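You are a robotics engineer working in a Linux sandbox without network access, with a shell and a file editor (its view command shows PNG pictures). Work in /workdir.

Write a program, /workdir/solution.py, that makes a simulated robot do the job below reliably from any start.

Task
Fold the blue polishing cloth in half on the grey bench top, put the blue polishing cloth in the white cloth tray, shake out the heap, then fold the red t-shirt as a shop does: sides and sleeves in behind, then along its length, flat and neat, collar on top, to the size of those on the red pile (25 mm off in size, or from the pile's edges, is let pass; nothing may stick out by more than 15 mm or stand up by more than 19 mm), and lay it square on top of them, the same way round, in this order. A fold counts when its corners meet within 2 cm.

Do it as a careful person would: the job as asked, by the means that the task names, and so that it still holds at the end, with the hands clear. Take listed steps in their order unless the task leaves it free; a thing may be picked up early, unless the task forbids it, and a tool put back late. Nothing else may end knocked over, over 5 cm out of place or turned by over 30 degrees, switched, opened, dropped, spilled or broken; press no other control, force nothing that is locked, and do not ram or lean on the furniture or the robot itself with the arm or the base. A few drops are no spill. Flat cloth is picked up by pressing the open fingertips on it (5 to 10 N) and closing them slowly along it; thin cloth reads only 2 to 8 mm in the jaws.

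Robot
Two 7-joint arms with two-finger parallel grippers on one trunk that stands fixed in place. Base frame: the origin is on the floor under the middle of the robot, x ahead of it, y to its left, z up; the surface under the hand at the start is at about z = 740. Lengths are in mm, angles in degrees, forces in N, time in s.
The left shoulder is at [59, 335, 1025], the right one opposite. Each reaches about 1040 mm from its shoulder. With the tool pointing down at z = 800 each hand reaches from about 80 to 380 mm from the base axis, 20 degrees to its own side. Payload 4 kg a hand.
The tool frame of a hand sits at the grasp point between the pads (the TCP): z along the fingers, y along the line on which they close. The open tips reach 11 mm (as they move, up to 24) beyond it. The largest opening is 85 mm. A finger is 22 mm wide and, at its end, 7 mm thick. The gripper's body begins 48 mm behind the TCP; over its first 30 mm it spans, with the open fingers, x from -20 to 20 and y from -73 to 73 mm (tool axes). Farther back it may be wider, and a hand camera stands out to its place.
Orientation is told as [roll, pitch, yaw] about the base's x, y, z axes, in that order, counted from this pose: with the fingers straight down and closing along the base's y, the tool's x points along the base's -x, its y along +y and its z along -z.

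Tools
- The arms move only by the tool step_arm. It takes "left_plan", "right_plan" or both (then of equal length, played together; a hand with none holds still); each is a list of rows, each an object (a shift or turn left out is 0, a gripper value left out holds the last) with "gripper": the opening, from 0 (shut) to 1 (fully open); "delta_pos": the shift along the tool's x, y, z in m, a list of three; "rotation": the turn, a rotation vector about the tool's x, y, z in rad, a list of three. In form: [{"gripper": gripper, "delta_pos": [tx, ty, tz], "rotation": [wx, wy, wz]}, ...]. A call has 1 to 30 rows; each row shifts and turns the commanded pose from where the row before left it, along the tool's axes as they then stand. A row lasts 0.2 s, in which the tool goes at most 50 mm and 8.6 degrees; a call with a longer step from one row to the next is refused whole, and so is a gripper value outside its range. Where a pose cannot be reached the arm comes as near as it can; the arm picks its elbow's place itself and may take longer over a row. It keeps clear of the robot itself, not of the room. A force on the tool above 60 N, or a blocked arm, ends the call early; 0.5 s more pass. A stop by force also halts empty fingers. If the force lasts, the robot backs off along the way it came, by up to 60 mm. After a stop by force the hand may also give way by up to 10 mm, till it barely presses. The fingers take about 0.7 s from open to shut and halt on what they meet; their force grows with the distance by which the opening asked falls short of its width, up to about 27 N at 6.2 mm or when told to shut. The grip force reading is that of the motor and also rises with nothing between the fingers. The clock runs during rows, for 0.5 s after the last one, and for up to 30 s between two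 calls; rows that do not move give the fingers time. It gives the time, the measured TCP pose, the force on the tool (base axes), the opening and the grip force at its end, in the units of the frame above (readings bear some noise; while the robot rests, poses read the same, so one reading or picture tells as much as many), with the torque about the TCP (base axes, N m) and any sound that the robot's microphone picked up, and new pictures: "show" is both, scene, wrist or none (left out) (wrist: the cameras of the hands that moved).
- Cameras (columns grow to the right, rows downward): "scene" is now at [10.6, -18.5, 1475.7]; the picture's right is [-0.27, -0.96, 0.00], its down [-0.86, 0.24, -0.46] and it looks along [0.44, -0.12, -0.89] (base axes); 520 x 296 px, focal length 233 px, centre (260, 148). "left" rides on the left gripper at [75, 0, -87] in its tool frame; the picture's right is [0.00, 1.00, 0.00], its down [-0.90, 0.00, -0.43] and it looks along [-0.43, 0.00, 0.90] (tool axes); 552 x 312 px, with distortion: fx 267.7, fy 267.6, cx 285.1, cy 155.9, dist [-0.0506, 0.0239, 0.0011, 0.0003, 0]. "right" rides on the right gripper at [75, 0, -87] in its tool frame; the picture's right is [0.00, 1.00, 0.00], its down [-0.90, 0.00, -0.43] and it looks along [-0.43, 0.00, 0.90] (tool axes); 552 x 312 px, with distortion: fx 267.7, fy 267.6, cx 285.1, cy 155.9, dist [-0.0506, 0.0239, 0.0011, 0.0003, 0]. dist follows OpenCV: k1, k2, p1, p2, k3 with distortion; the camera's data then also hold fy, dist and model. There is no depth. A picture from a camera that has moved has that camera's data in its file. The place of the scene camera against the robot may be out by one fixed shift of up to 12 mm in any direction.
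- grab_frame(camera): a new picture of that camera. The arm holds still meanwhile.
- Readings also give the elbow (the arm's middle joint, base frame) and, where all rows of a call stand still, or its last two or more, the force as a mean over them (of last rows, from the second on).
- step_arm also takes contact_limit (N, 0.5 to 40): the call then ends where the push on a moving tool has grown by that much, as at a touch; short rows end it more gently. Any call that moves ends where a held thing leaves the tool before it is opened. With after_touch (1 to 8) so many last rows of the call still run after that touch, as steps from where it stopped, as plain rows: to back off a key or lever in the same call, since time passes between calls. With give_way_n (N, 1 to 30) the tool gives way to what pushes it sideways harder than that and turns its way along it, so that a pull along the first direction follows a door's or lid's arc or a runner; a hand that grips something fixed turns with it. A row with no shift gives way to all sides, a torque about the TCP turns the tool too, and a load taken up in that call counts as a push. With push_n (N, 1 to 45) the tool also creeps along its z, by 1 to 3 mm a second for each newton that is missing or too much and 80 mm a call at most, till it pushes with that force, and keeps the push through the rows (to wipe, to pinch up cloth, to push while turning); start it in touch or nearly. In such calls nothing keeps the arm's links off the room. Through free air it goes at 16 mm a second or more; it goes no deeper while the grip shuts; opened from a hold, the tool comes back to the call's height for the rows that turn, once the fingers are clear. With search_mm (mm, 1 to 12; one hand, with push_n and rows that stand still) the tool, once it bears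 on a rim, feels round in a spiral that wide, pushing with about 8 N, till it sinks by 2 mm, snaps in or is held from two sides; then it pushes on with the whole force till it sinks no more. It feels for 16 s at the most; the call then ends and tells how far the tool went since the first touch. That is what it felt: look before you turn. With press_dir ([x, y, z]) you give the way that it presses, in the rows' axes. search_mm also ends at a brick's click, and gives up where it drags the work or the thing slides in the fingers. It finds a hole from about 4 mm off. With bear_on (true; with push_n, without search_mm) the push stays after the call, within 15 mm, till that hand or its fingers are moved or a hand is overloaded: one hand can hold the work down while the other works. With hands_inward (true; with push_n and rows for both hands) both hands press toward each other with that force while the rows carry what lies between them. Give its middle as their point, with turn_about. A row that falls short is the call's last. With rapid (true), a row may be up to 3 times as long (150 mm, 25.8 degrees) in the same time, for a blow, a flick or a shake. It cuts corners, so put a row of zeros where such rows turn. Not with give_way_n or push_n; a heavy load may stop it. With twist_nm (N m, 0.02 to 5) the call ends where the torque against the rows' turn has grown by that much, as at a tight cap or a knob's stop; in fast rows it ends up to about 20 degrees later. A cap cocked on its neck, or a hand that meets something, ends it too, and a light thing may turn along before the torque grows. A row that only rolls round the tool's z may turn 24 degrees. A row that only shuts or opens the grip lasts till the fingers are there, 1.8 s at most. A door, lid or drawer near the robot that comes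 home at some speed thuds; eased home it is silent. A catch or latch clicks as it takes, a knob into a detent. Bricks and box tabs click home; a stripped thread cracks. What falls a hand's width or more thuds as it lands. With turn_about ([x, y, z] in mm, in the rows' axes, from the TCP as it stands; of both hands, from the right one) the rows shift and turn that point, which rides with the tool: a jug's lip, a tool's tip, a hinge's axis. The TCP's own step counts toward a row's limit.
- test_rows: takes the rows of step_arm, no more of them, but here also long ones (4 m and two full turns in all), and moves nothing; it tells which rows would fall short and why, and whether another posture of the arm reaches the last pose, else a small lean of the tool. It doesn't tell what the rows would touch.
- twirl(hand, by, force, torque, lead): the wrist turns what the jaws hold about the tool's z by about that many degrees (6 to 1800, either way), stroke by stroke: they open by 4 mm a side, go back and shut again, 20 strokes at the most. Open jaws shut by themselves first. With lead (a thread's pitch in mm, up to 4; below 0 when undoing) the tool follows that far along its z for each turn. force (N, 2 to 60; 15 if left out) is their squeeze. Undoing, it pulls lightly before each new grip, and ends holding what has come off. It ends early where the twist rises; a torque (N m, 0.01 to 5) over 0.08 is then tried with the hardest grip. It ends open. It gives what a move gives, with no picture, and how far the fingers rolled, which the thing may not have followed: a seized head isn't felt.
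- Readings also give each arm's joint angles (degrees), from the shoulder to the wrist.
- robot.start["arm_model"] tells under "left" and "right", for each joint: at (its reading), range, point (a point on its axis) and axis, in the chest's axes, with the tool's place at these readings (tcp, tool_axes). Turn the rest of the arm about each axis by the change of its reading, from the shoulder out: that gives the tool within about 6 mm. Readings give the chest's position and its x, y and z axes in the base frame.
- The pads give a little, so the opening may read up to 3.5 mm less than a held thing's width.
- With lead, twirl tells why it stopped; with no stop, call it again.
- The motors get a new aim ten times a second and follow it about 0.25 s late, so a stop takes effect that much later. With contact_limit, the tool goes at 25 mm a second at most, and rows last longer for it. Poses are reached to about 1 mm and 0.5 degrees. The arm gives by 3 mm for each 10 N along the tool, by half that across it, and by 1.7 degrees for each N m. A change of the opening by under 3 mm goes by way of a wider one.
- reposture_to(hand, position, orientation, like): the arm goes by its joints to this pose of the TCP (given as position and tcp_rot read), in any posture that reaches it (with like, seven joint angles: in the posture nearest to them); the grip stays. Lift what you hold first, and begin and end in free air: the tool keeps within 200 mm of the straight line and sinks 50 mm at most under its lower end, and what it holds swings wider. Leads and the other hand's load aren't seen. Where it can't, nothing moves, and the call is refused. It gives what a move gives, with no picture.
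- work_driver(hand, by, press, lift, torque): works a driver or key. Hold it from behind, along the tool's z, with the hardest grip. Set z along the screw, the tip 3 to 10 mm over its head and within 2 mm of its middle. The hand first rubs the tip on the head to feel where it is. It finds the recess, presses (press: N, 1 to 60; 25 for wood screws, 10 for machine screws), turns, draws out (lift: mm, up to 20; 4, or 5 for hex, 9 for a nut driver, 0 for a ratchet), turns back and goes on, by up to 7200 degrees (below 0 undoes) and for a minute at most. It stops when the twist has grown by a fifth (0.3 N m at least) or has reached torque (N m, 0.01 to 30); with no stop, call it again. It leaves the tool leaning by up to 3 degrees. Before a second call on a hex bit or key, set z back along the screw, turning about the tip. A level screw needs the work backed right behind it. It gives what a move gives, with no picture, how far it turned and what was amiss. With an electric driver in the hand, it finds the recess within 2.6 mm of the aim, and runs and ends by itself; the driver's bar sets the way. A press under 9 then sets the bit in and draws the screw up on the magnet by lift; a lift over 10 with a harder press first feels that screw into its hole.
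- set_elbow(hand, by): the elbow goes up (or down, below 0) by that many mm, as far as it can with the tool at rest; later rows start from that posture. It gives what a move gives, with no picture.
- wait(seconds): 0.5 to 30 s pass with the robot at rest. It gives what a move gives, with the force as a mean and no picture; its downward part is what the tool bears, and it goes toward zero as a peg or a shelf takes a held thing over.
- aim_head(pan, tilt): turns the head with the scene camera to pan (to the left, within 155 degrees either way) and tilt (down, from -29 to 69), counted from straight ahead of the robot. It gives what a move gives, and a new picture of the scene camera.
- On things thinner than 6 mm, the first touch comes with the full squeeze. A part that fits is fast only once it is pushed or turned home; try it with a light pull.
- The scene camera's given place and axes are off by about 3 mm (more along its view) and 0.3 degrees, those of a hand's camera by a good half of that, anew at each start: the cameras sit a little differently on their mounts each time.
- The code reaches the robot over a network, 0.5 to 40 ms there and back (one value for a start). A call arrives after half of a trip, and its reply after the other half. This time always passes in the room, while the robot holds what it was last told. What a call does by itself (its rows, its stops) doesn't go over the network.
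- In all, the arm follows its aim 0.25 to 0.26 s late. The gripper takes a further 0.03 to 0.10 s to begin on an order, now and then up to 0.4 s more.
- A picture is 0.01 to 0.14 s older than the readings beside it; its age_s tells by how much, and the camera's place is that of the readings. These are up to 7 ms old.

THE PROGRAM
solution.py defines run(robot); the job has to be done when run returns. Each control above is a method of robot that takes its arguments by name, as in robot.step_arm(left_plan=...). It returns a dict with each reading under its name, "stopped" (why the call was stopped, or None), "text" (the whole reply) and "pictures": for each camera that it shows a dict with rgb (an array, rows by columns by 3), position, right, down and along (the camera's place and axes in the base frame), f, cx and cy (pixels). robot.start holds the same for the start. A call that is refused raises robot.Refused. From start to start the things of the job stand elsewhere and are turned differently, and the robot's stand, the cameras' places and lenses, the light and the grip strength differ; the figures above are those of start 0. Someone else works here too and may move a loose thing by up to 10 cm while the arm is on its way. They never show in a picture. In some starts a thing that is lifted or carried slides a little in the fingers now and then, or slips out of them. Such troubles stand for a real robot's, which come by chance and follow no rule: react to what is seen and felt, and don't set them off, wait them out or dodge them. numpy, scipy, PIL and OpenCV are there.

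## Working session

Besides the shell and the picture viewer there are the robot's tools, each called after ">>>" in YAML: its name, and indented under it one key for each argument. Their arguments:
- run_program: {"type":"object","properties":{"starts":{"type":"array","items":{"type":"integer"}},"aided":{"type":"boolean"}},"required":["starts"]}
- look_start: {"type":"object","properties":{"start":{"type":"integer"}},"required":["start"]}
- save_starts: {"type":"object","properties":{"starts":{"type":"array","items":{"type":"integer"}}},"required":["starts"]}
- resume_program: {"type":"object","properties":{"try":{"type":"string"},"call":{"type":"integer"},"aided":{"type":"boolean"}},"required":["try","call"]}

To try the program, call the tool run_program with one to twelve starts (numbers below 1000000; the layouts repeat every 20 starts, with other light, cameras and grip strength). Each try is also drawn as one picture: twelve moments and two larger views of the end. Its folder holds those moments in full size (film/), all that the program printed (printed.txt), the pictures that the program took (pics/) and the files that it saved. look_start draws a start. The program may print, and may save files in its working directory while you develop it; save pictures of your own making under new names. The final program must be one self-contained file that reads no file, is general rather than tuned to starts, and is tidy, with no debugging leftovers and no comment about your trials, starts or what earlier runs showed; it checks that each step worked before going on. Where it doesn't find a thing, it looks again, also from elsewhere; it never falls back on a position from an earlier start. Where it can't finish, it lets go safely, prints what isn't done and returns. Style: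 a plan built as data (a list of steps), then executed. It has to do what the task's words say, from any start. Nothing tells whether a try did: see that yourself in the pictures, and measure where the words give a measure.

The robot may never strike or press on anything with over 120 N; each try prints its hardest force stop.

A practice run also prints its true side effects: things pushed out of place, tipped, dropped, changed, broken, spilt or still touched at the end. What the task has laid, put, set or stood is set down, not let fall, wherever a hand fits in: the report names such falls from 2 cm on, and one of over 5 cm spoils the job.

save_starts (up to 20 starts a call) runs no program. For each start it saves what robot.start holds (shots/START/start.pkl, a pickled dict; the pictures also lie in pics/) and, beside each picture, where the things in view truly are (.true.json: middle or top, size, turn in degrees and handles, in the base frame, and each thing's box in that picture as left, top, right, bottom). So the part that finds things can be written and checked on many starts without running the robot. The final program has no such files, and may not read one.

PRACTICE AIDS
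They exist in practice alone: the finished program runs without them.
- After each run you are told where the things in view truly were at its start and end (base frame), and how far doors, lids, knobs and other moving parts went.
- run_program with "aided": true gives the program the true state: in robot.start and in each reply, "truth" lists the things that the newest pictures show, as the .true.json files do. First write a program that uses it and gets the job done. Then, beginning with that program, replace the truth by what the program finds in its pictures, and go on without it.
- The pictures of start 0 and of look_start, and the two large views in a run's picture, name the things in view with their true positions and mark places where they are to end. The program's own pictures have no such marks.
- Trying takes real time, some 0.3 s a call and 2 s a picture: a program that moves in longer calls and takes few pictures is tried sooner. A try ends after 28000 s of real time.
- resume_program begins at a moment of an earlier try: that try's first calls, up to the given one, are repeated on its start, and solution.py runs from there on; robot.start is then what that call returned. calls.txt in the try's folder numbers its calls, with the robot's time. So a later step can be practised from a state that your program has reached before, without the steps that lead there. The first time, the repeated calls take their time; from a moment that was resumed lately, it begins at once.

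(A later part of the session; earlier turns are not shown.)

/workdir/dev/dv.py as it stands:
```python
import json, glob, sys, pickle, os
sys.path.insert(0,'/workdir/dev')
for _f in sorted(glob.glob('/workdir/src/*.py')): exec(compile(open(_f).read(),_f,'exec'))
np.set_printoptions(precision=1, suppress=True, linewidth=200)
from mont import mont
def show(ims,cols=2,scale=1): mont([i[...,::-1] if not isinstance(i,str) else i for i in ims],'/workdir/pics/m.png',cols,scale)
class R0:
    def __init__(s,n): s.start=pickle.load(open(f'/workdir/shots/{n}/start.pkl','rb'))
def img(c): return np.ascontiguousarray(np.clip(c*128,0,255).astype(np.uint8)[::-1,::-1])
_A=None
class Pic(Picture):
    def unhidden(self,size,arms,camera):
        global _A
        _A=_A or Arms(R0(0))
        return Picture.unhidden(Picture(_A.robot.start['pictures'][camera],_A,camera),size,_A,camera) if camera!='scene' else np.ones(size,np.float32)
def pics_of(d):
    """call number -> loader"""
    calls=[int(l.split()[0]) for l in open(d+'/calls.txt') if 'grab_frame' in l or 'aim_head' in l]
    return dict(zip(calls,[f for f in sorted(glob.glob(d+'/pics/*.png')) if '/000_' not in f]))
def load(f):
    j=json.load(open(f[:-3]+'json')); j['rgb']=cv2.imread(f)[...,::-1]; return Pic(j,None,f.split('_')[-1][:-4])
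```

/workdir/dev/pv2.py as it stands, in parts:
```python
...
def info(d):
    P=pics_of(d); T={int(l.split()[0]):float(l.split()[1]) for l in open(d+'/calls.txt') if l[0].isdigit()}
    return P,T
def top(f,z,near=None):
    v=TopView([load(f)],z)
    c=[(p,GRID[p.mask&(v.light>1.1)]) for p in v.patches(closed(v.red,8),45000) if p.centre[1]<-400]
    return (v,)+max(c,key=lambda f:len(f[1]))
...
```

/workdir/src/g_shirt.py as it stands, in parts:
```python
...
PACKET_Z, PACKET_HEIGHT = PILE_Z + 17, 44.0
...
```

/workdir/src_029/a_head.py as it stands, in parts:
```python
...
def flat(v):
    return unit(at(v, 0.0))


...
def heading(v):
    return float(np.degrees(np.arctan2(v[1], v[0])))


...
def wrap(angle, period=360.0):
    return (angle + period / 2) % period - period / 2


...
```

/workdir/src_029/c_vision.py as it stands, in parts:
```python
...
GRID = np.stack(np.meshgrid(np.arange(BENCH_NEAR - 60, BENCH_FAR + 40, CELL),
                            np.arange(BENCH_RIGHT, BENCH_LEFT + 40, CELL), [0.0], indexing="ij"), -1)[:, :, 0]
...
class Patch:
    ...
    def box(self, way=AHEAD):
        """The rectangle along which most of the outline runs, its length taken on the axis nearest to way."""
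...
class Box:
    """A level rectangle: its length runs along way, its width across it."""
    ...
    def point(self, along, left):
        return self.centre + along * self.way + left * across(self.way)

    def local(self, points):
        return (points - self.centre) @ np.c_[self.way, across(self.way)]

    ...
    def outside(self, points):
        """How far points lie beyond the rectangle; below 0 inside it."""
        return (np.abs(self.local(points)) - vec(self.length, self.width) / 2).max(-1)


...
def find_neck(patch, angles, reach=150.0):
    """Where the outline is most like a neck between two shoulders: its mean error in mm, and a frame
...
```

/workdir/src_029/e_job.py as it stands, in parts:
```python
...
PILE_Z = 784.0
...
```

View /workdir/pics/m2.png

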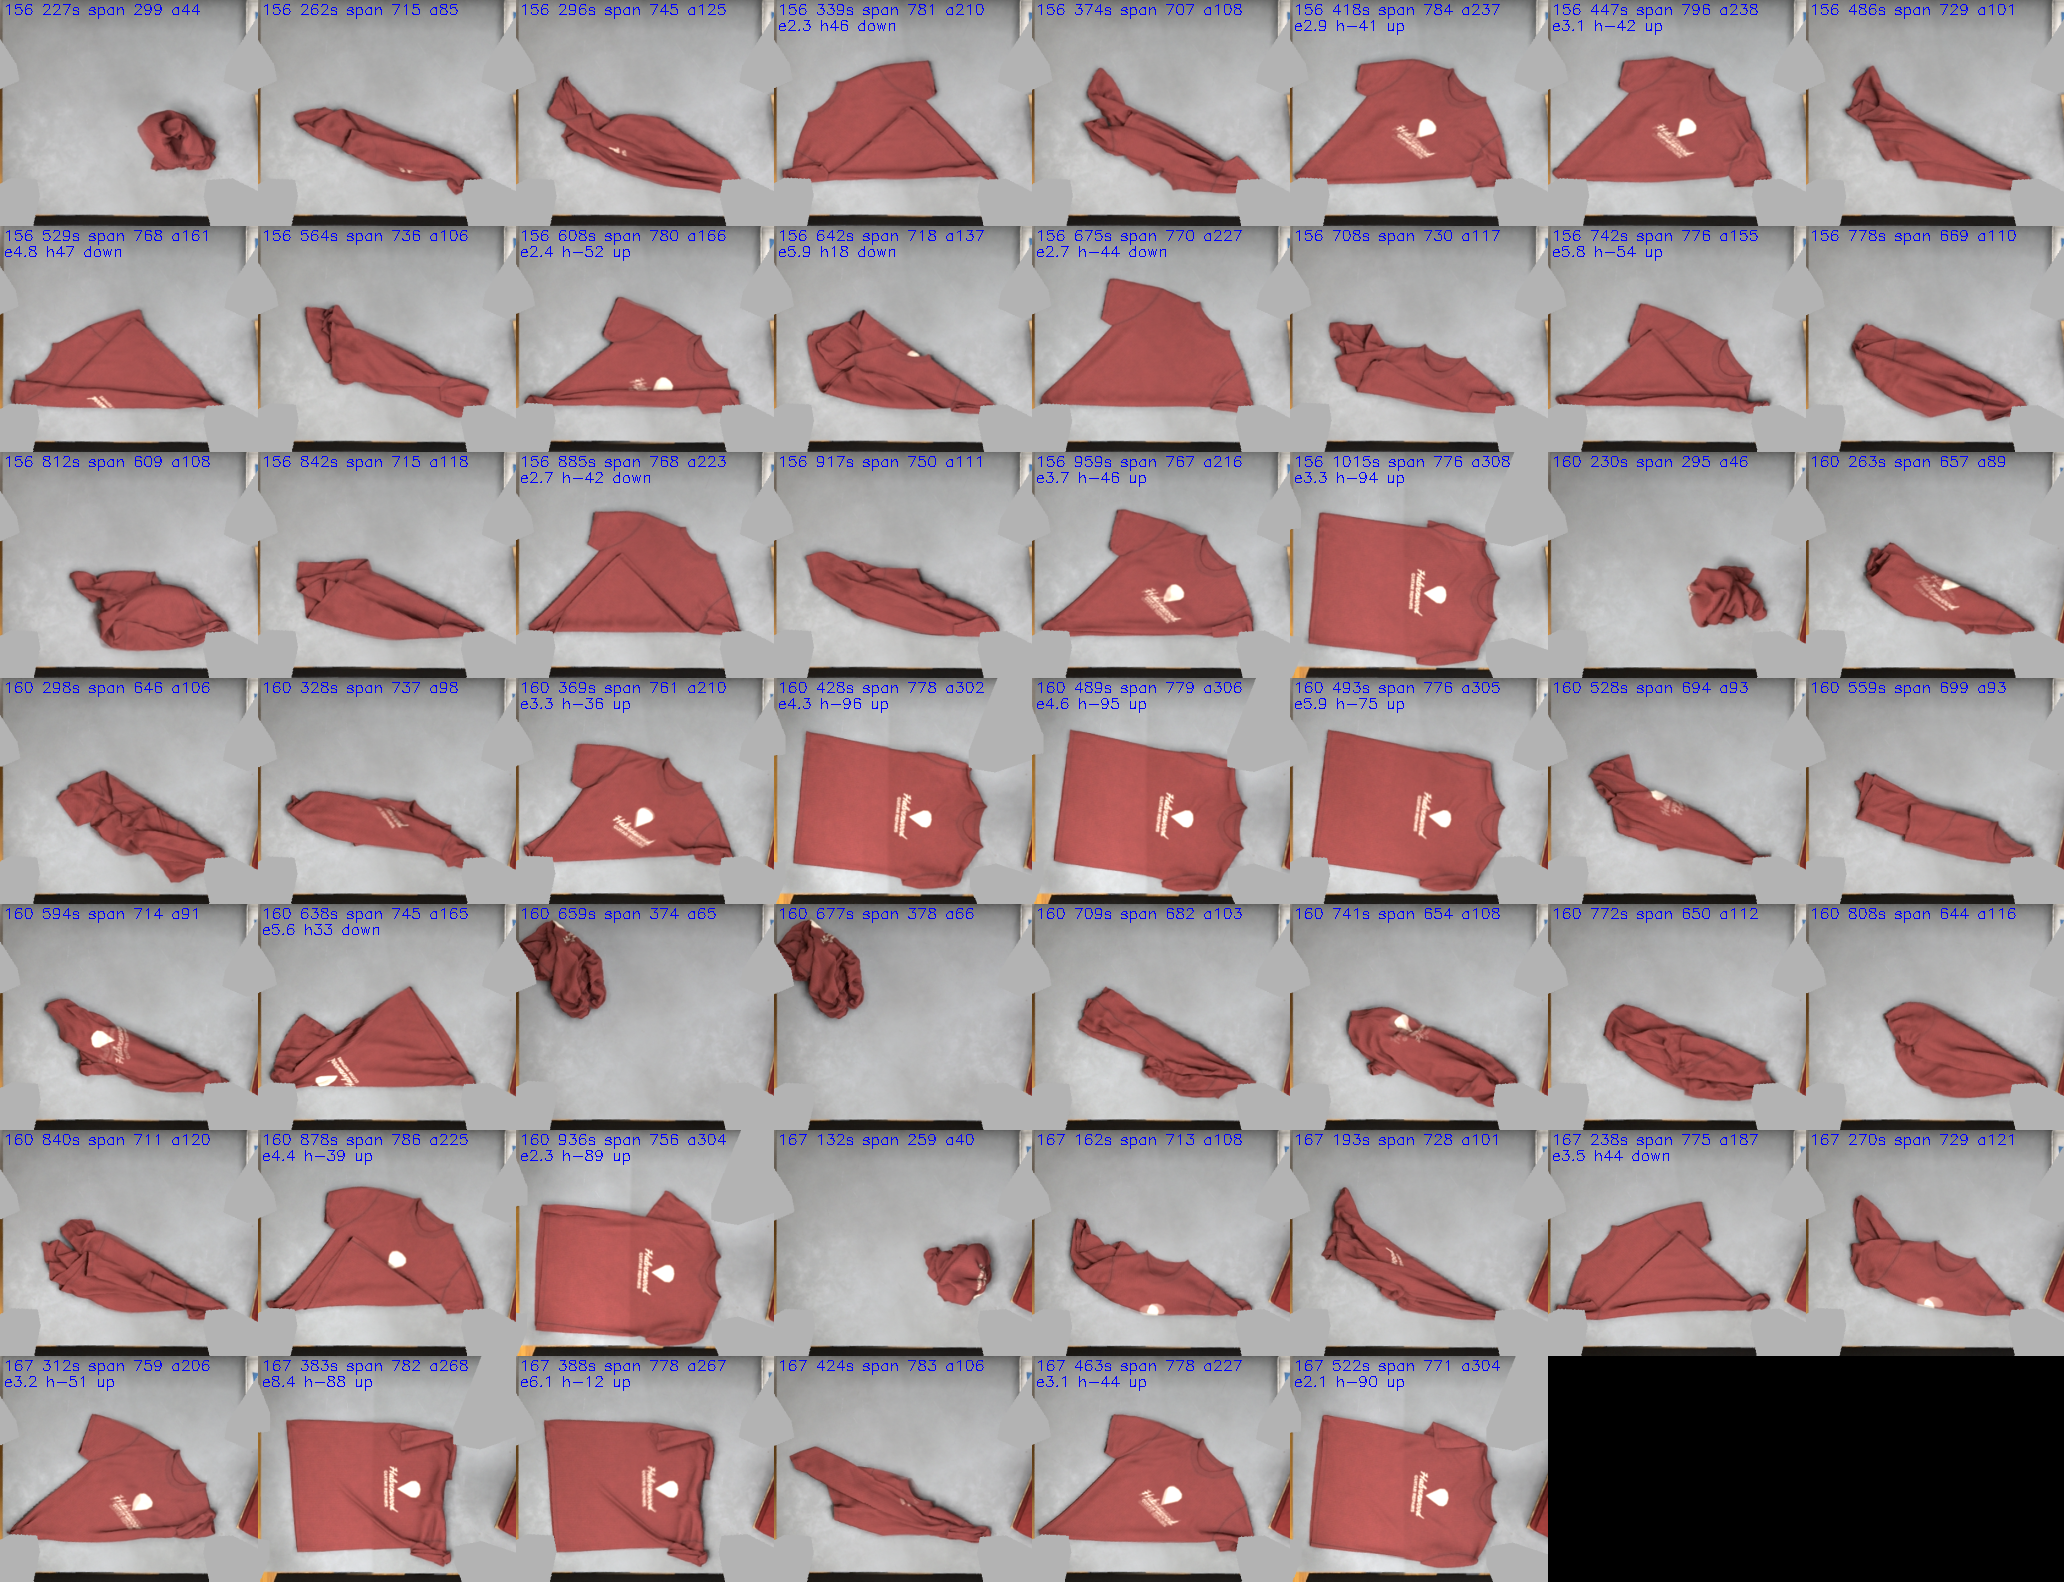

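View /workdir/pics/m.png

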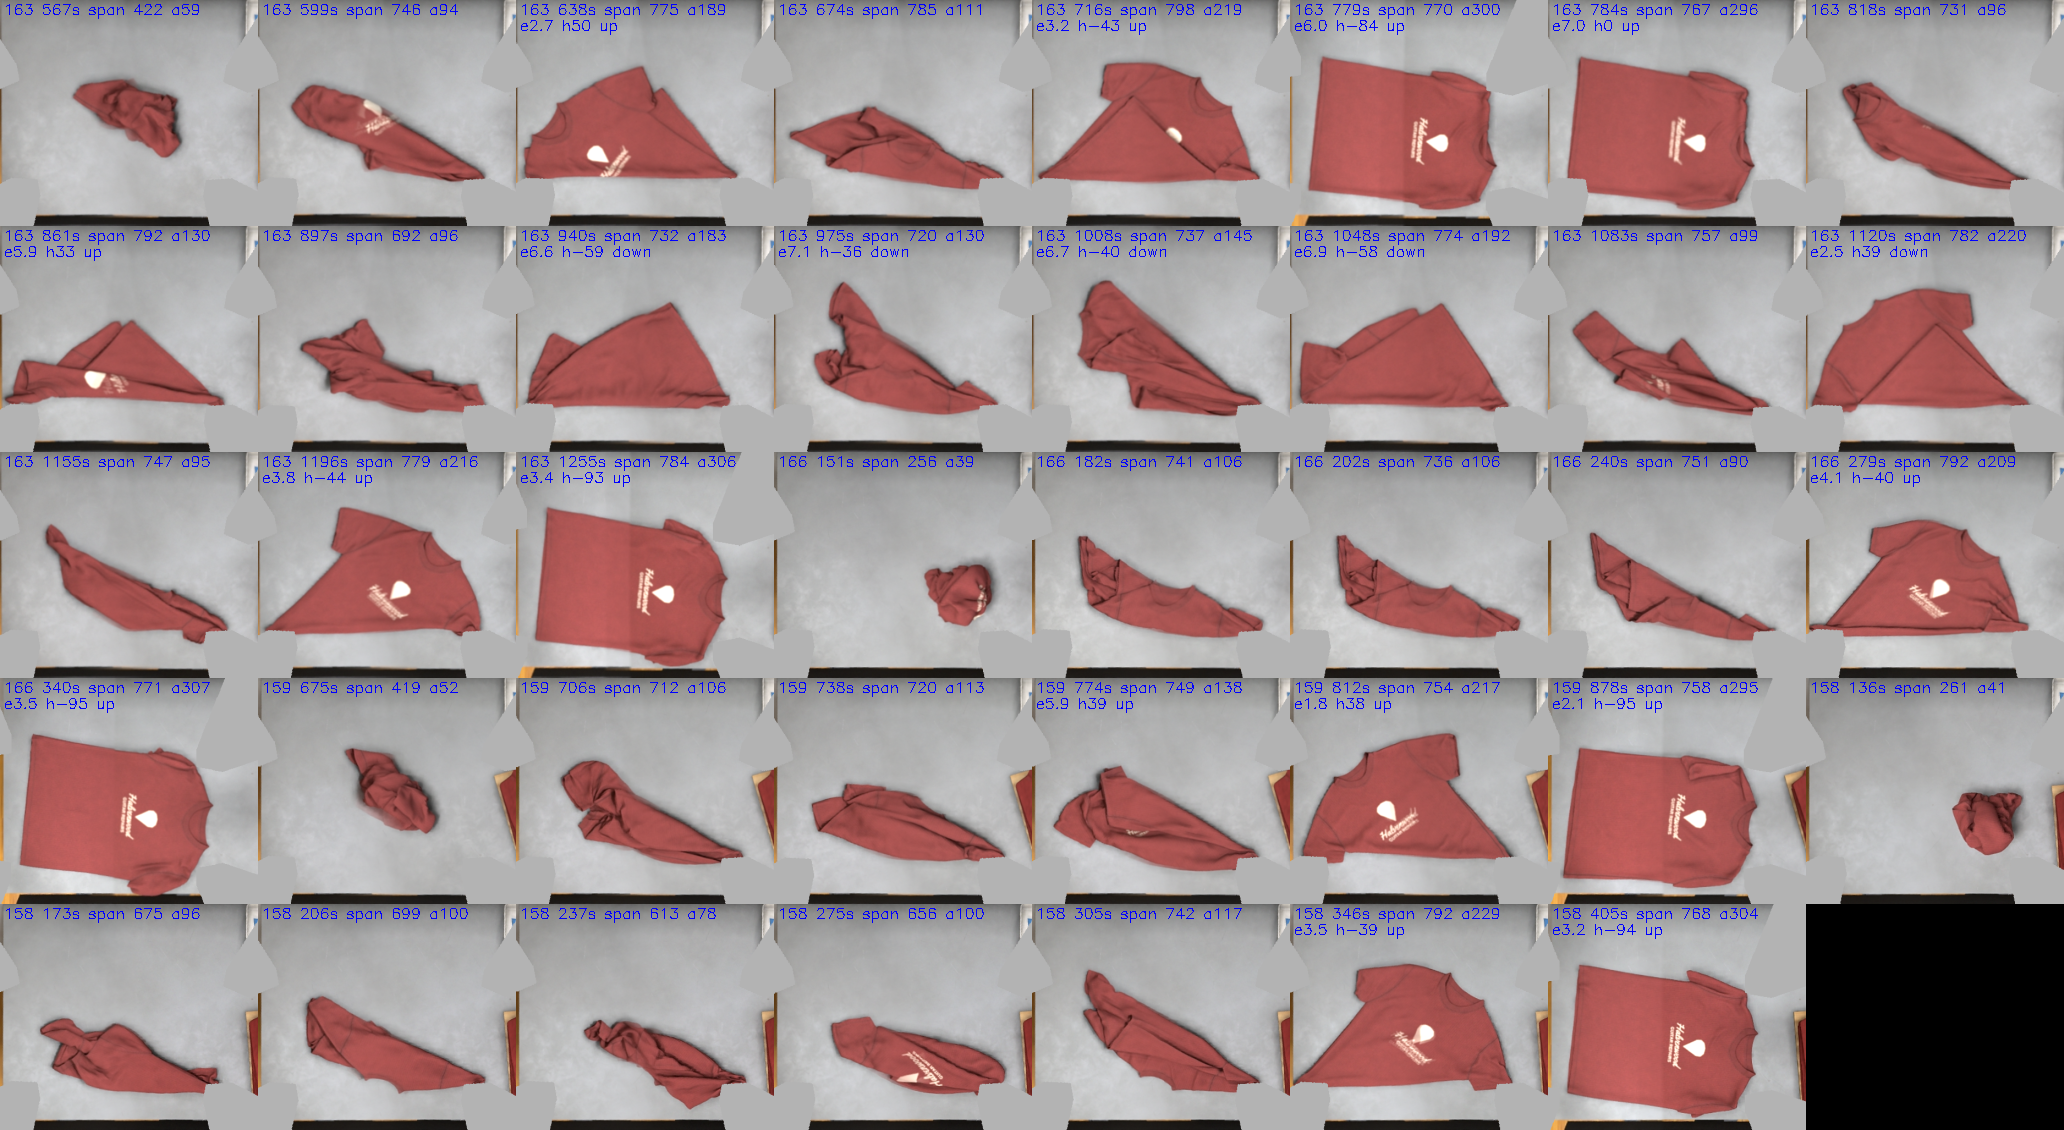

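```bash
cd /workdir/dev && cat > pn.py <<'E'
from pv2 import *
def one(tag,fa,fb):
    v0,p0,pr=top(fa,PILE_Z); pile=p0.box(flat(p0.centre-pr.mean(0)))
    v,p,pr=top(fb,PACKET_Z)
    e,neck=find_neck(p,heading(pile.way)+np.arange(-10,11,5),100)
    red=v.colour[...,0]+.01; red=ndimage.gaussian_filter(red,.7)
    shade=ndimage.grey_closing(red,7)/red-1
    chest=Box(neck.point(-215,0),neck.way,220,220)
    m=(chest.outside(GRID)<0)&~ndimage.binary_dilation(v.light>0.75,iterations=6)
    print(tag,f'neck err {e:.1f} at {pile.local(neck.centre).round()} turn {wrap(heading(neck.way)-heading(pile.way)):.0f} print {len(pr)} at {pile.local(pr.mean(0)).round()} shade',[int((shade[m]>t).sum()*4) for t in (.03,.05,.08,.12)])
for n in range(156,168):
    d=f'/workdir/runs/029_start{n}'; P,T=info(d)
    for k,t in enumerate(float(m) for m in re.findall(r'Done after (\d+) s: fold it along',open(d+'/printed.txt').read())):
        R=[c for c in P if 'right' in P[c]]
        one(f'{n}#{k+1}',P[[c for c in R if T[c]<t][-1]],P[[c for c in R if T[c]>t][0]])
for d in sorted(glob.glob('/workdir/runs/02[012]_*')+glob.glob('/workdir/runs/019_*')):
    P=pics_of(d); step=''
    for l in open(d+'/log.txt'):
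        if l.startswith('STEP'): step=l.split()[1]
        m=re.match(r'\s+see v(\d+)_pile',l)
        if m and step=='stack': a=int(m[1])
        if m: b=int(m[1])
        if l.startswith('RESULT packet'):
            try: one(d[-12:]+' top '+l.split()[-1],P[a],P[b])
            except Exception as e: print(d,e)
E
python pn.py; ls -l --time-style=full-iso ../runs/029_start164/pics/*.png | awk '{print $7,$9}' | sed -n '1~15p'; ls -l --time-style=full-iso ../runs/029_*/printed.txt | awk '{print $7,$9}'
```

```text
156#1 neck err 1.5 at [196.  -8.] turn 2 print 713 at [-33.  -4.] shade [1404, 256, 8, 0]
157#1 neck err 2.5 at [196. -31.] turn -3 print 704 at [-12. -11.] shade [1604, 624, 128, 36]
157#2 neck err 1.8 at [192.  -6.] turn -0 print 749 at [-23.  -2.] shade [164, 12, 8, 0]
158#1 neck err 2.6 at [190.  -7.] turn 3 print 771 at [-40.  -2.] shade [2040, 724, 96, 0]
159#1 neck err 2.5 at [197. -15.] turn 2 print 695 at [-25.   0.] shade [392, 48, 32, 20]
159#2 neck err 1.7 at [193. -21.] turn 1 print 702 at [-22. -15.] shade [1136, 272, 12, 0]
160#1 neck err 3.0 at [183.   6.] turn 1 print 694 at [-34.  16.] shade [1956, 420, 0, 0]
160#2 neck err 2.8 at [184.  -3.] turn 0 print 763 at [-43.  -5.] shade [1160, 304, 4, 0]
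161#1 neck err 2.5 at [187. -11.] turn 3 print 800 at [-44.  -2.] shade [2724, 1628, 1160, 720]
162#1 neck err 1.8 at [188.  -9.] turn 2 print 690 at [-37. -11.] shade [968, 452, 204, 64]
163#1 neck err 1.8 at [191.  -6.] turn 0 print 775 at [-32.  -6.] shade [400, 20, 0, 0]
163#2 neck err 2.4 at [193. -27.] turn -2 print 804 at [-38.  -9.] shade [160, 0, 0, 0]
164#1 neck err 1.5 at [193.  -7.] turn 1 print 659 at [-29.  -5.] shade [1288, 260, 56, 0]
165#1 neck err 1.8 at [187. -16.] turn 2 print 738 at [-29.  -4.] shade [1700, 324, 0, 0]
166#1 neck err 3.0 at [181.   0.] turn 3 print 657 at [-47.  -7.] shade [1092, 328, 4, 0]
167#1 neck err 2.6 at [187.  16.] turn 5 print 777 at [-36.  18.] shade [616, 40, 8, 0]
019_start101 top 825.0 neck err 1.4 at [190. -10.] turn -2 print 803 at [-42.  -2.] shade [2816, 1480, 352, 4]
019_start101 top 817.0 neck err 1.6 at [189.  -8.] turn -0 print 752 at [-42.  -1.] shade [2024, 620, 48, 0]
019_start101 top 815.0 neck err 2.1 at [190.  -6.] turn 0 print 750 at [-42.  -0.] shade [1664, 564, 152, 0]
019_start102 top 825.0 neck err 2.4 at [183.  -2.] turn 2 print 790 at [-50.  -3.] shade [508, 28, 0, 0]
019_start102 top 819.0 neck err 2.5 at [184.  -1.] turn 2 print 750 at [-48.  -2.] shade [208, 0, 0, 0]
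019_start102 top 820.0 neck err 2.8 at [183.  -2.] turn 2 print 754 at [-48.  -2.] shade [188, 20, 0, 0]
019_start103 top 842.0 neck err 3.6 at [192.  22.] turn 7 print 717 at [-27.   6.] shade [3256, 2224, 1268, 504]
019_start103 top 831.0 neck err 3.5 at [190.  20.] turn 7 print 631 at [-25.   6.] shade [2296, 956, 548, 180]
019_start103 top 829.0 neck err 3.3 at [190.  21.] turn 7 print 678 at [-23.   7.] shade [1748, 940, 508, 128]
019_start104 top 838.0 neck err 2.1 at [184.   5.] turn 5 print 772 at [-47.  -1.] shade [2060, 1168, 812, 524]
019_start104 top 822.0 neck err 1.8 at [184.   1.] turn 5 print 699 at [-49.   3.] shade [1884, 528, 196, 84]
019_start104 top 820.0 neck err 1.7 at [185.   1.] turn 5 print 732 at [-48.   3.] shade [1380, 424, 108, 24]
019_start105 top 838.0 neck err 2.0 at [192. -10.] turn 1 print 786 at [-37. -13.] shade [3748, 1880, 884, 368]
019_start105 top 830.0 neck err 2.0 at [192. -10.] turn 2 print 744 at [-34. -12.] shade [2420, 1032, 252, 68]
019_start105 top 830.0 neck err 2.0 at [193.  -9.] turn 2 print 746 at [-34. -11.] shade [1856, 568, 200, 20]
019_start106 top 832.0 neck err 2.5 at [183.   2.] turn 1 print 698 at [-47.   7.] shade [2388, 1048, 496, 28]
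019_start106 top 821.0 neck err 2.6 at [182.  -0.] turn 2 print 704 at [-46.   7.] shade [1236, 196, 8, 0]
019_start106 top 822.0 neck err 2.7 at [183.  -1.] turn 2 print 740 at [-45.   8.] shade [904, 96, 0, 0]
019_start107 top 833.0 neck err 2.7 at [184.  -0.] turn 3 print 736 at [-40. -10.] shade [1464, 772, 488, 272]
019_start107 top 819.0 neck err 2.5 at [185.  -2.] turn 3 print 755 at [-40.  -8.] shade [1192, 412, 164, 72]
019_start107 top 819.0 neck err 2.6 at [184.  -2.] turn 2 print 729 at [-39.  -7.] shade [624, 4, 0, 0]
/019_start96 top 842.0 neck err 2.0 at [190. -12.] turn 4 print 779 at [-45.  -5.] shade [2096, 1348, 848, 392]
/019_start96 top 829.0 neck err 2.2 at [189. -12.] turn 3 print 760 at [-42.  -6.] shade [1288, 568, 256, 16]
/019_start96 top 828.0 neck err 2.4 at [188. -11.] turn 3 print 784 at [-43.  -5.] shade [1260, 620, 300, 68]
/019_start99 top 826.0 neck err 2.9 at [182.  -2.] turn 3 print 736 at [-45. -15.] shade [1368, 376, 12, 0]
/019_start99 top 819.0 neck err 2.8 at [184.  -4.] turn 2 print 685 at [-43. -11.] shade [996, 460, 140, 12]
/019_start99 top 818.0 neck err 2.5 at [184.  -5.] turn 3 print 714 at [-43. -10.] shade [304, 36, 4, 0]
020_start108 top 822.0 neck err 3.4 at [182.   3.] turn 1 print 733 at [-44.   5.] shade [1200, 224, 16, 0]
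020_start108 top 819.0 neck err 2.9 at [182.   4.] turn 1 print 742 at [-43.   6.] shade [892, 120, 0, 0]
020_start108 top 818.0 neck err 2.7 at [182.   2.] turn 1 print 771 at [-42.   6.] shade [812, 80, 0, 0]
020_start109 top 819.0 neck err 1.7 at [188.   6.] turn 2 print 816 at [-45.   4.] shade [488, 52, 16, 0]
020_start109 top 819.0 neck err 1.3 at [188.   6.] turn 2 print 830 at [-45.   4.] shade [484, 48, 12, 0]
020_start109 top 819.0 neck err 1.6 at [190.   6.] turn 2 print 828 at [-45.   4.] shade [588, 28, 0, 0]
020_start112 top 819.0 neck err 2.1 at [195.  -8.] turn 1 print 680 at [-21.   9.] shade [872, 76, 36, 12]
020_start112 top 818.0 neck err 2.1 at [196.  -7.] turn 0 print 699 at [-21.  10.] shade [780, 52, 32, 24]
020_start112 top 818.0 neck err 2.2 at [196.  -5.] turn 1 print 712 at [-21.  11.] shade [592, 60, 28, 0]
020_start114 top 824.0 neck err 1.8 at [193.   6.] turn 2 print 781 at [-25.   2.] shade [1400, 256, 0, 0]
020_start114 top 820.0 neck err 1.8 at [194.   8.] turn -0 print 788 at [-26.   3.] shade [908, 176, 0, 0]
020_start114 top 820.0 neck err 1.8 at [194.   7.] turn 0 print 778 at [-24.   2.] shade [768, 216, 8, 0]
020_start118 top 821.0 neck err 1.9 at [186.   5.] turn 1 print 753 at [-39.   4.] shade [572, 28, 12, 0]
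020_start118 top 820.0 neck err 2.0 at [188.   6.] turn 2 print 758 at [-39.   6.] shade [480, 20, 0, 0]
020_start118 top 820.0 neck err 2.0 at [188.   6.] turn 2 print 765 at [-38.   5.] shade [628, 16, 8, 0]
020_start119 top 819.0 neck err 3.7 at [187. -18.] turn -0 print 735 at [-40. -15.] shade [672, 108, 0, 0]
020_start119 top 820.0 neck err 3.2 at [188. -27.] turn -3 print 780 at [-38. -15.] shade [56, 8, 0, 0]
020_start119 top 818.0 neck err 3.2 at [187. -25.] turn -3 print 757 at [-38. -15.] shade [180, 8, 0, 0]
022_start132 top 819.0 neck err 1.6 at [187.  -3.] turn 1 print 729 at [-39.   5.] shade [212, 40, 12, 4]
022_start132 top 820.0 neck err 2.0 at [189.  17.] turn 1 print 761 at [-31.  16.] shade [516, 40, 24, 20]
022_start133 top 829.0 neck err 2.9 at [192. -14.] turn -0 print 685 at [-34.  -8.] shade [2392, 932, 304, 96]
022_start134 top 821.0 neck err 1.2 at [190. -15.] turn -1 print 902 at [-36.   5.] shade [836, 432, 108, 0]
022_start135 top 822.0 neck err 1.6 at [186.  18.] turn 1 print 769 at [-42.  12.] shade [488, 72, 0, 0]
022_start137 top 824.0 neck err 2.7 at [182.   1.] turn 2 print 611 at [-49. -12.] shade [2824, 1444, 568, 152]
022_start137 top 820.0 neck err 2.6 at [182.   7.] turn 0 print 710 at [-38.  -6.] shade [2188, 1220, 520, 312]
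022_start138 top 819.0 neck err 2.3 at [187.  -5.] turn 1 print 654 at [-36.  -2.] shade [540, 76, 12, 12]
022_start139 top 823.0 neck err 2.5 at [193.  15.] turn 3 print 732 at [-34.  12.] shade [1816, 896, 464, 144]
022_start140 top 819.0 neck err 3.0 at [187. -12.] turn 0 print 693 at [-39. -12.] shade [68, 4, 0, 0]
022_start141 top 821.0 neck err 2.0 at [183.  -0.] turn 4 print 720 at [-44.  -1.] shade [1024, 320, 20, 0]
022_start143 top 820.0 neck err 1.8 at [198.  14.] turn 1 print 897 at [-28.  18.] shade [1040, 208, 20, 0]
00:00:00.000000000 ../runs/029_start164/pics/000_left.png
00:00:00.000000000 ../runs/029_start164/pics/025_right.png
00:00:00.000000000 ../runs/029_start164/pics/115_scene.png
00:00:00.000000000 ../runs/029_start164/pics/197_scene.png
00:00:00.000000000 ../runs/029_start164/pics/279_scene.png
00:00:00.000000000 ../runs/029_start164/pics/352_scene.png
00:00:00.000000000 ../runs/029_start164/pics/430_scene.png
00:00:00.000000000 ../runs/029_start164/pics/497_scene.png
00:00:00.000000000 ../runs/029_start164/pics/574_scene.png
00:00:00.000000000 ../runs/029_start164/pics/666_left.png
06:13:39.313908775 ../runs/029_start156/printed.txt
05:50:01.469848973 ../runs/029_start157/printed.txt
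05:21:58.009777967 ../runs/029_start158/printed.txt
05:59:11.765872183 ../runs/029_start159/printed.txt
06:30:33.381951547 ../runs/029_start160/printed.txt
05:08:51.405744790 ../runs/029_start161/printed.txt
05:14:05.657758044 ../runs/029_start162/printed.txt
06:25:03.857937648 ../runs/029_start163/printed.txt
06:48:49.785997791 ../runs/029_start164/printed.txt
05:15:31.701761673 ../runs/029_start165/printed.txt
05:13:35.329756765 ../runs/029_start166/printed.txt
05:33:53.645808152 ../runs/029_start167/printed.txt
```

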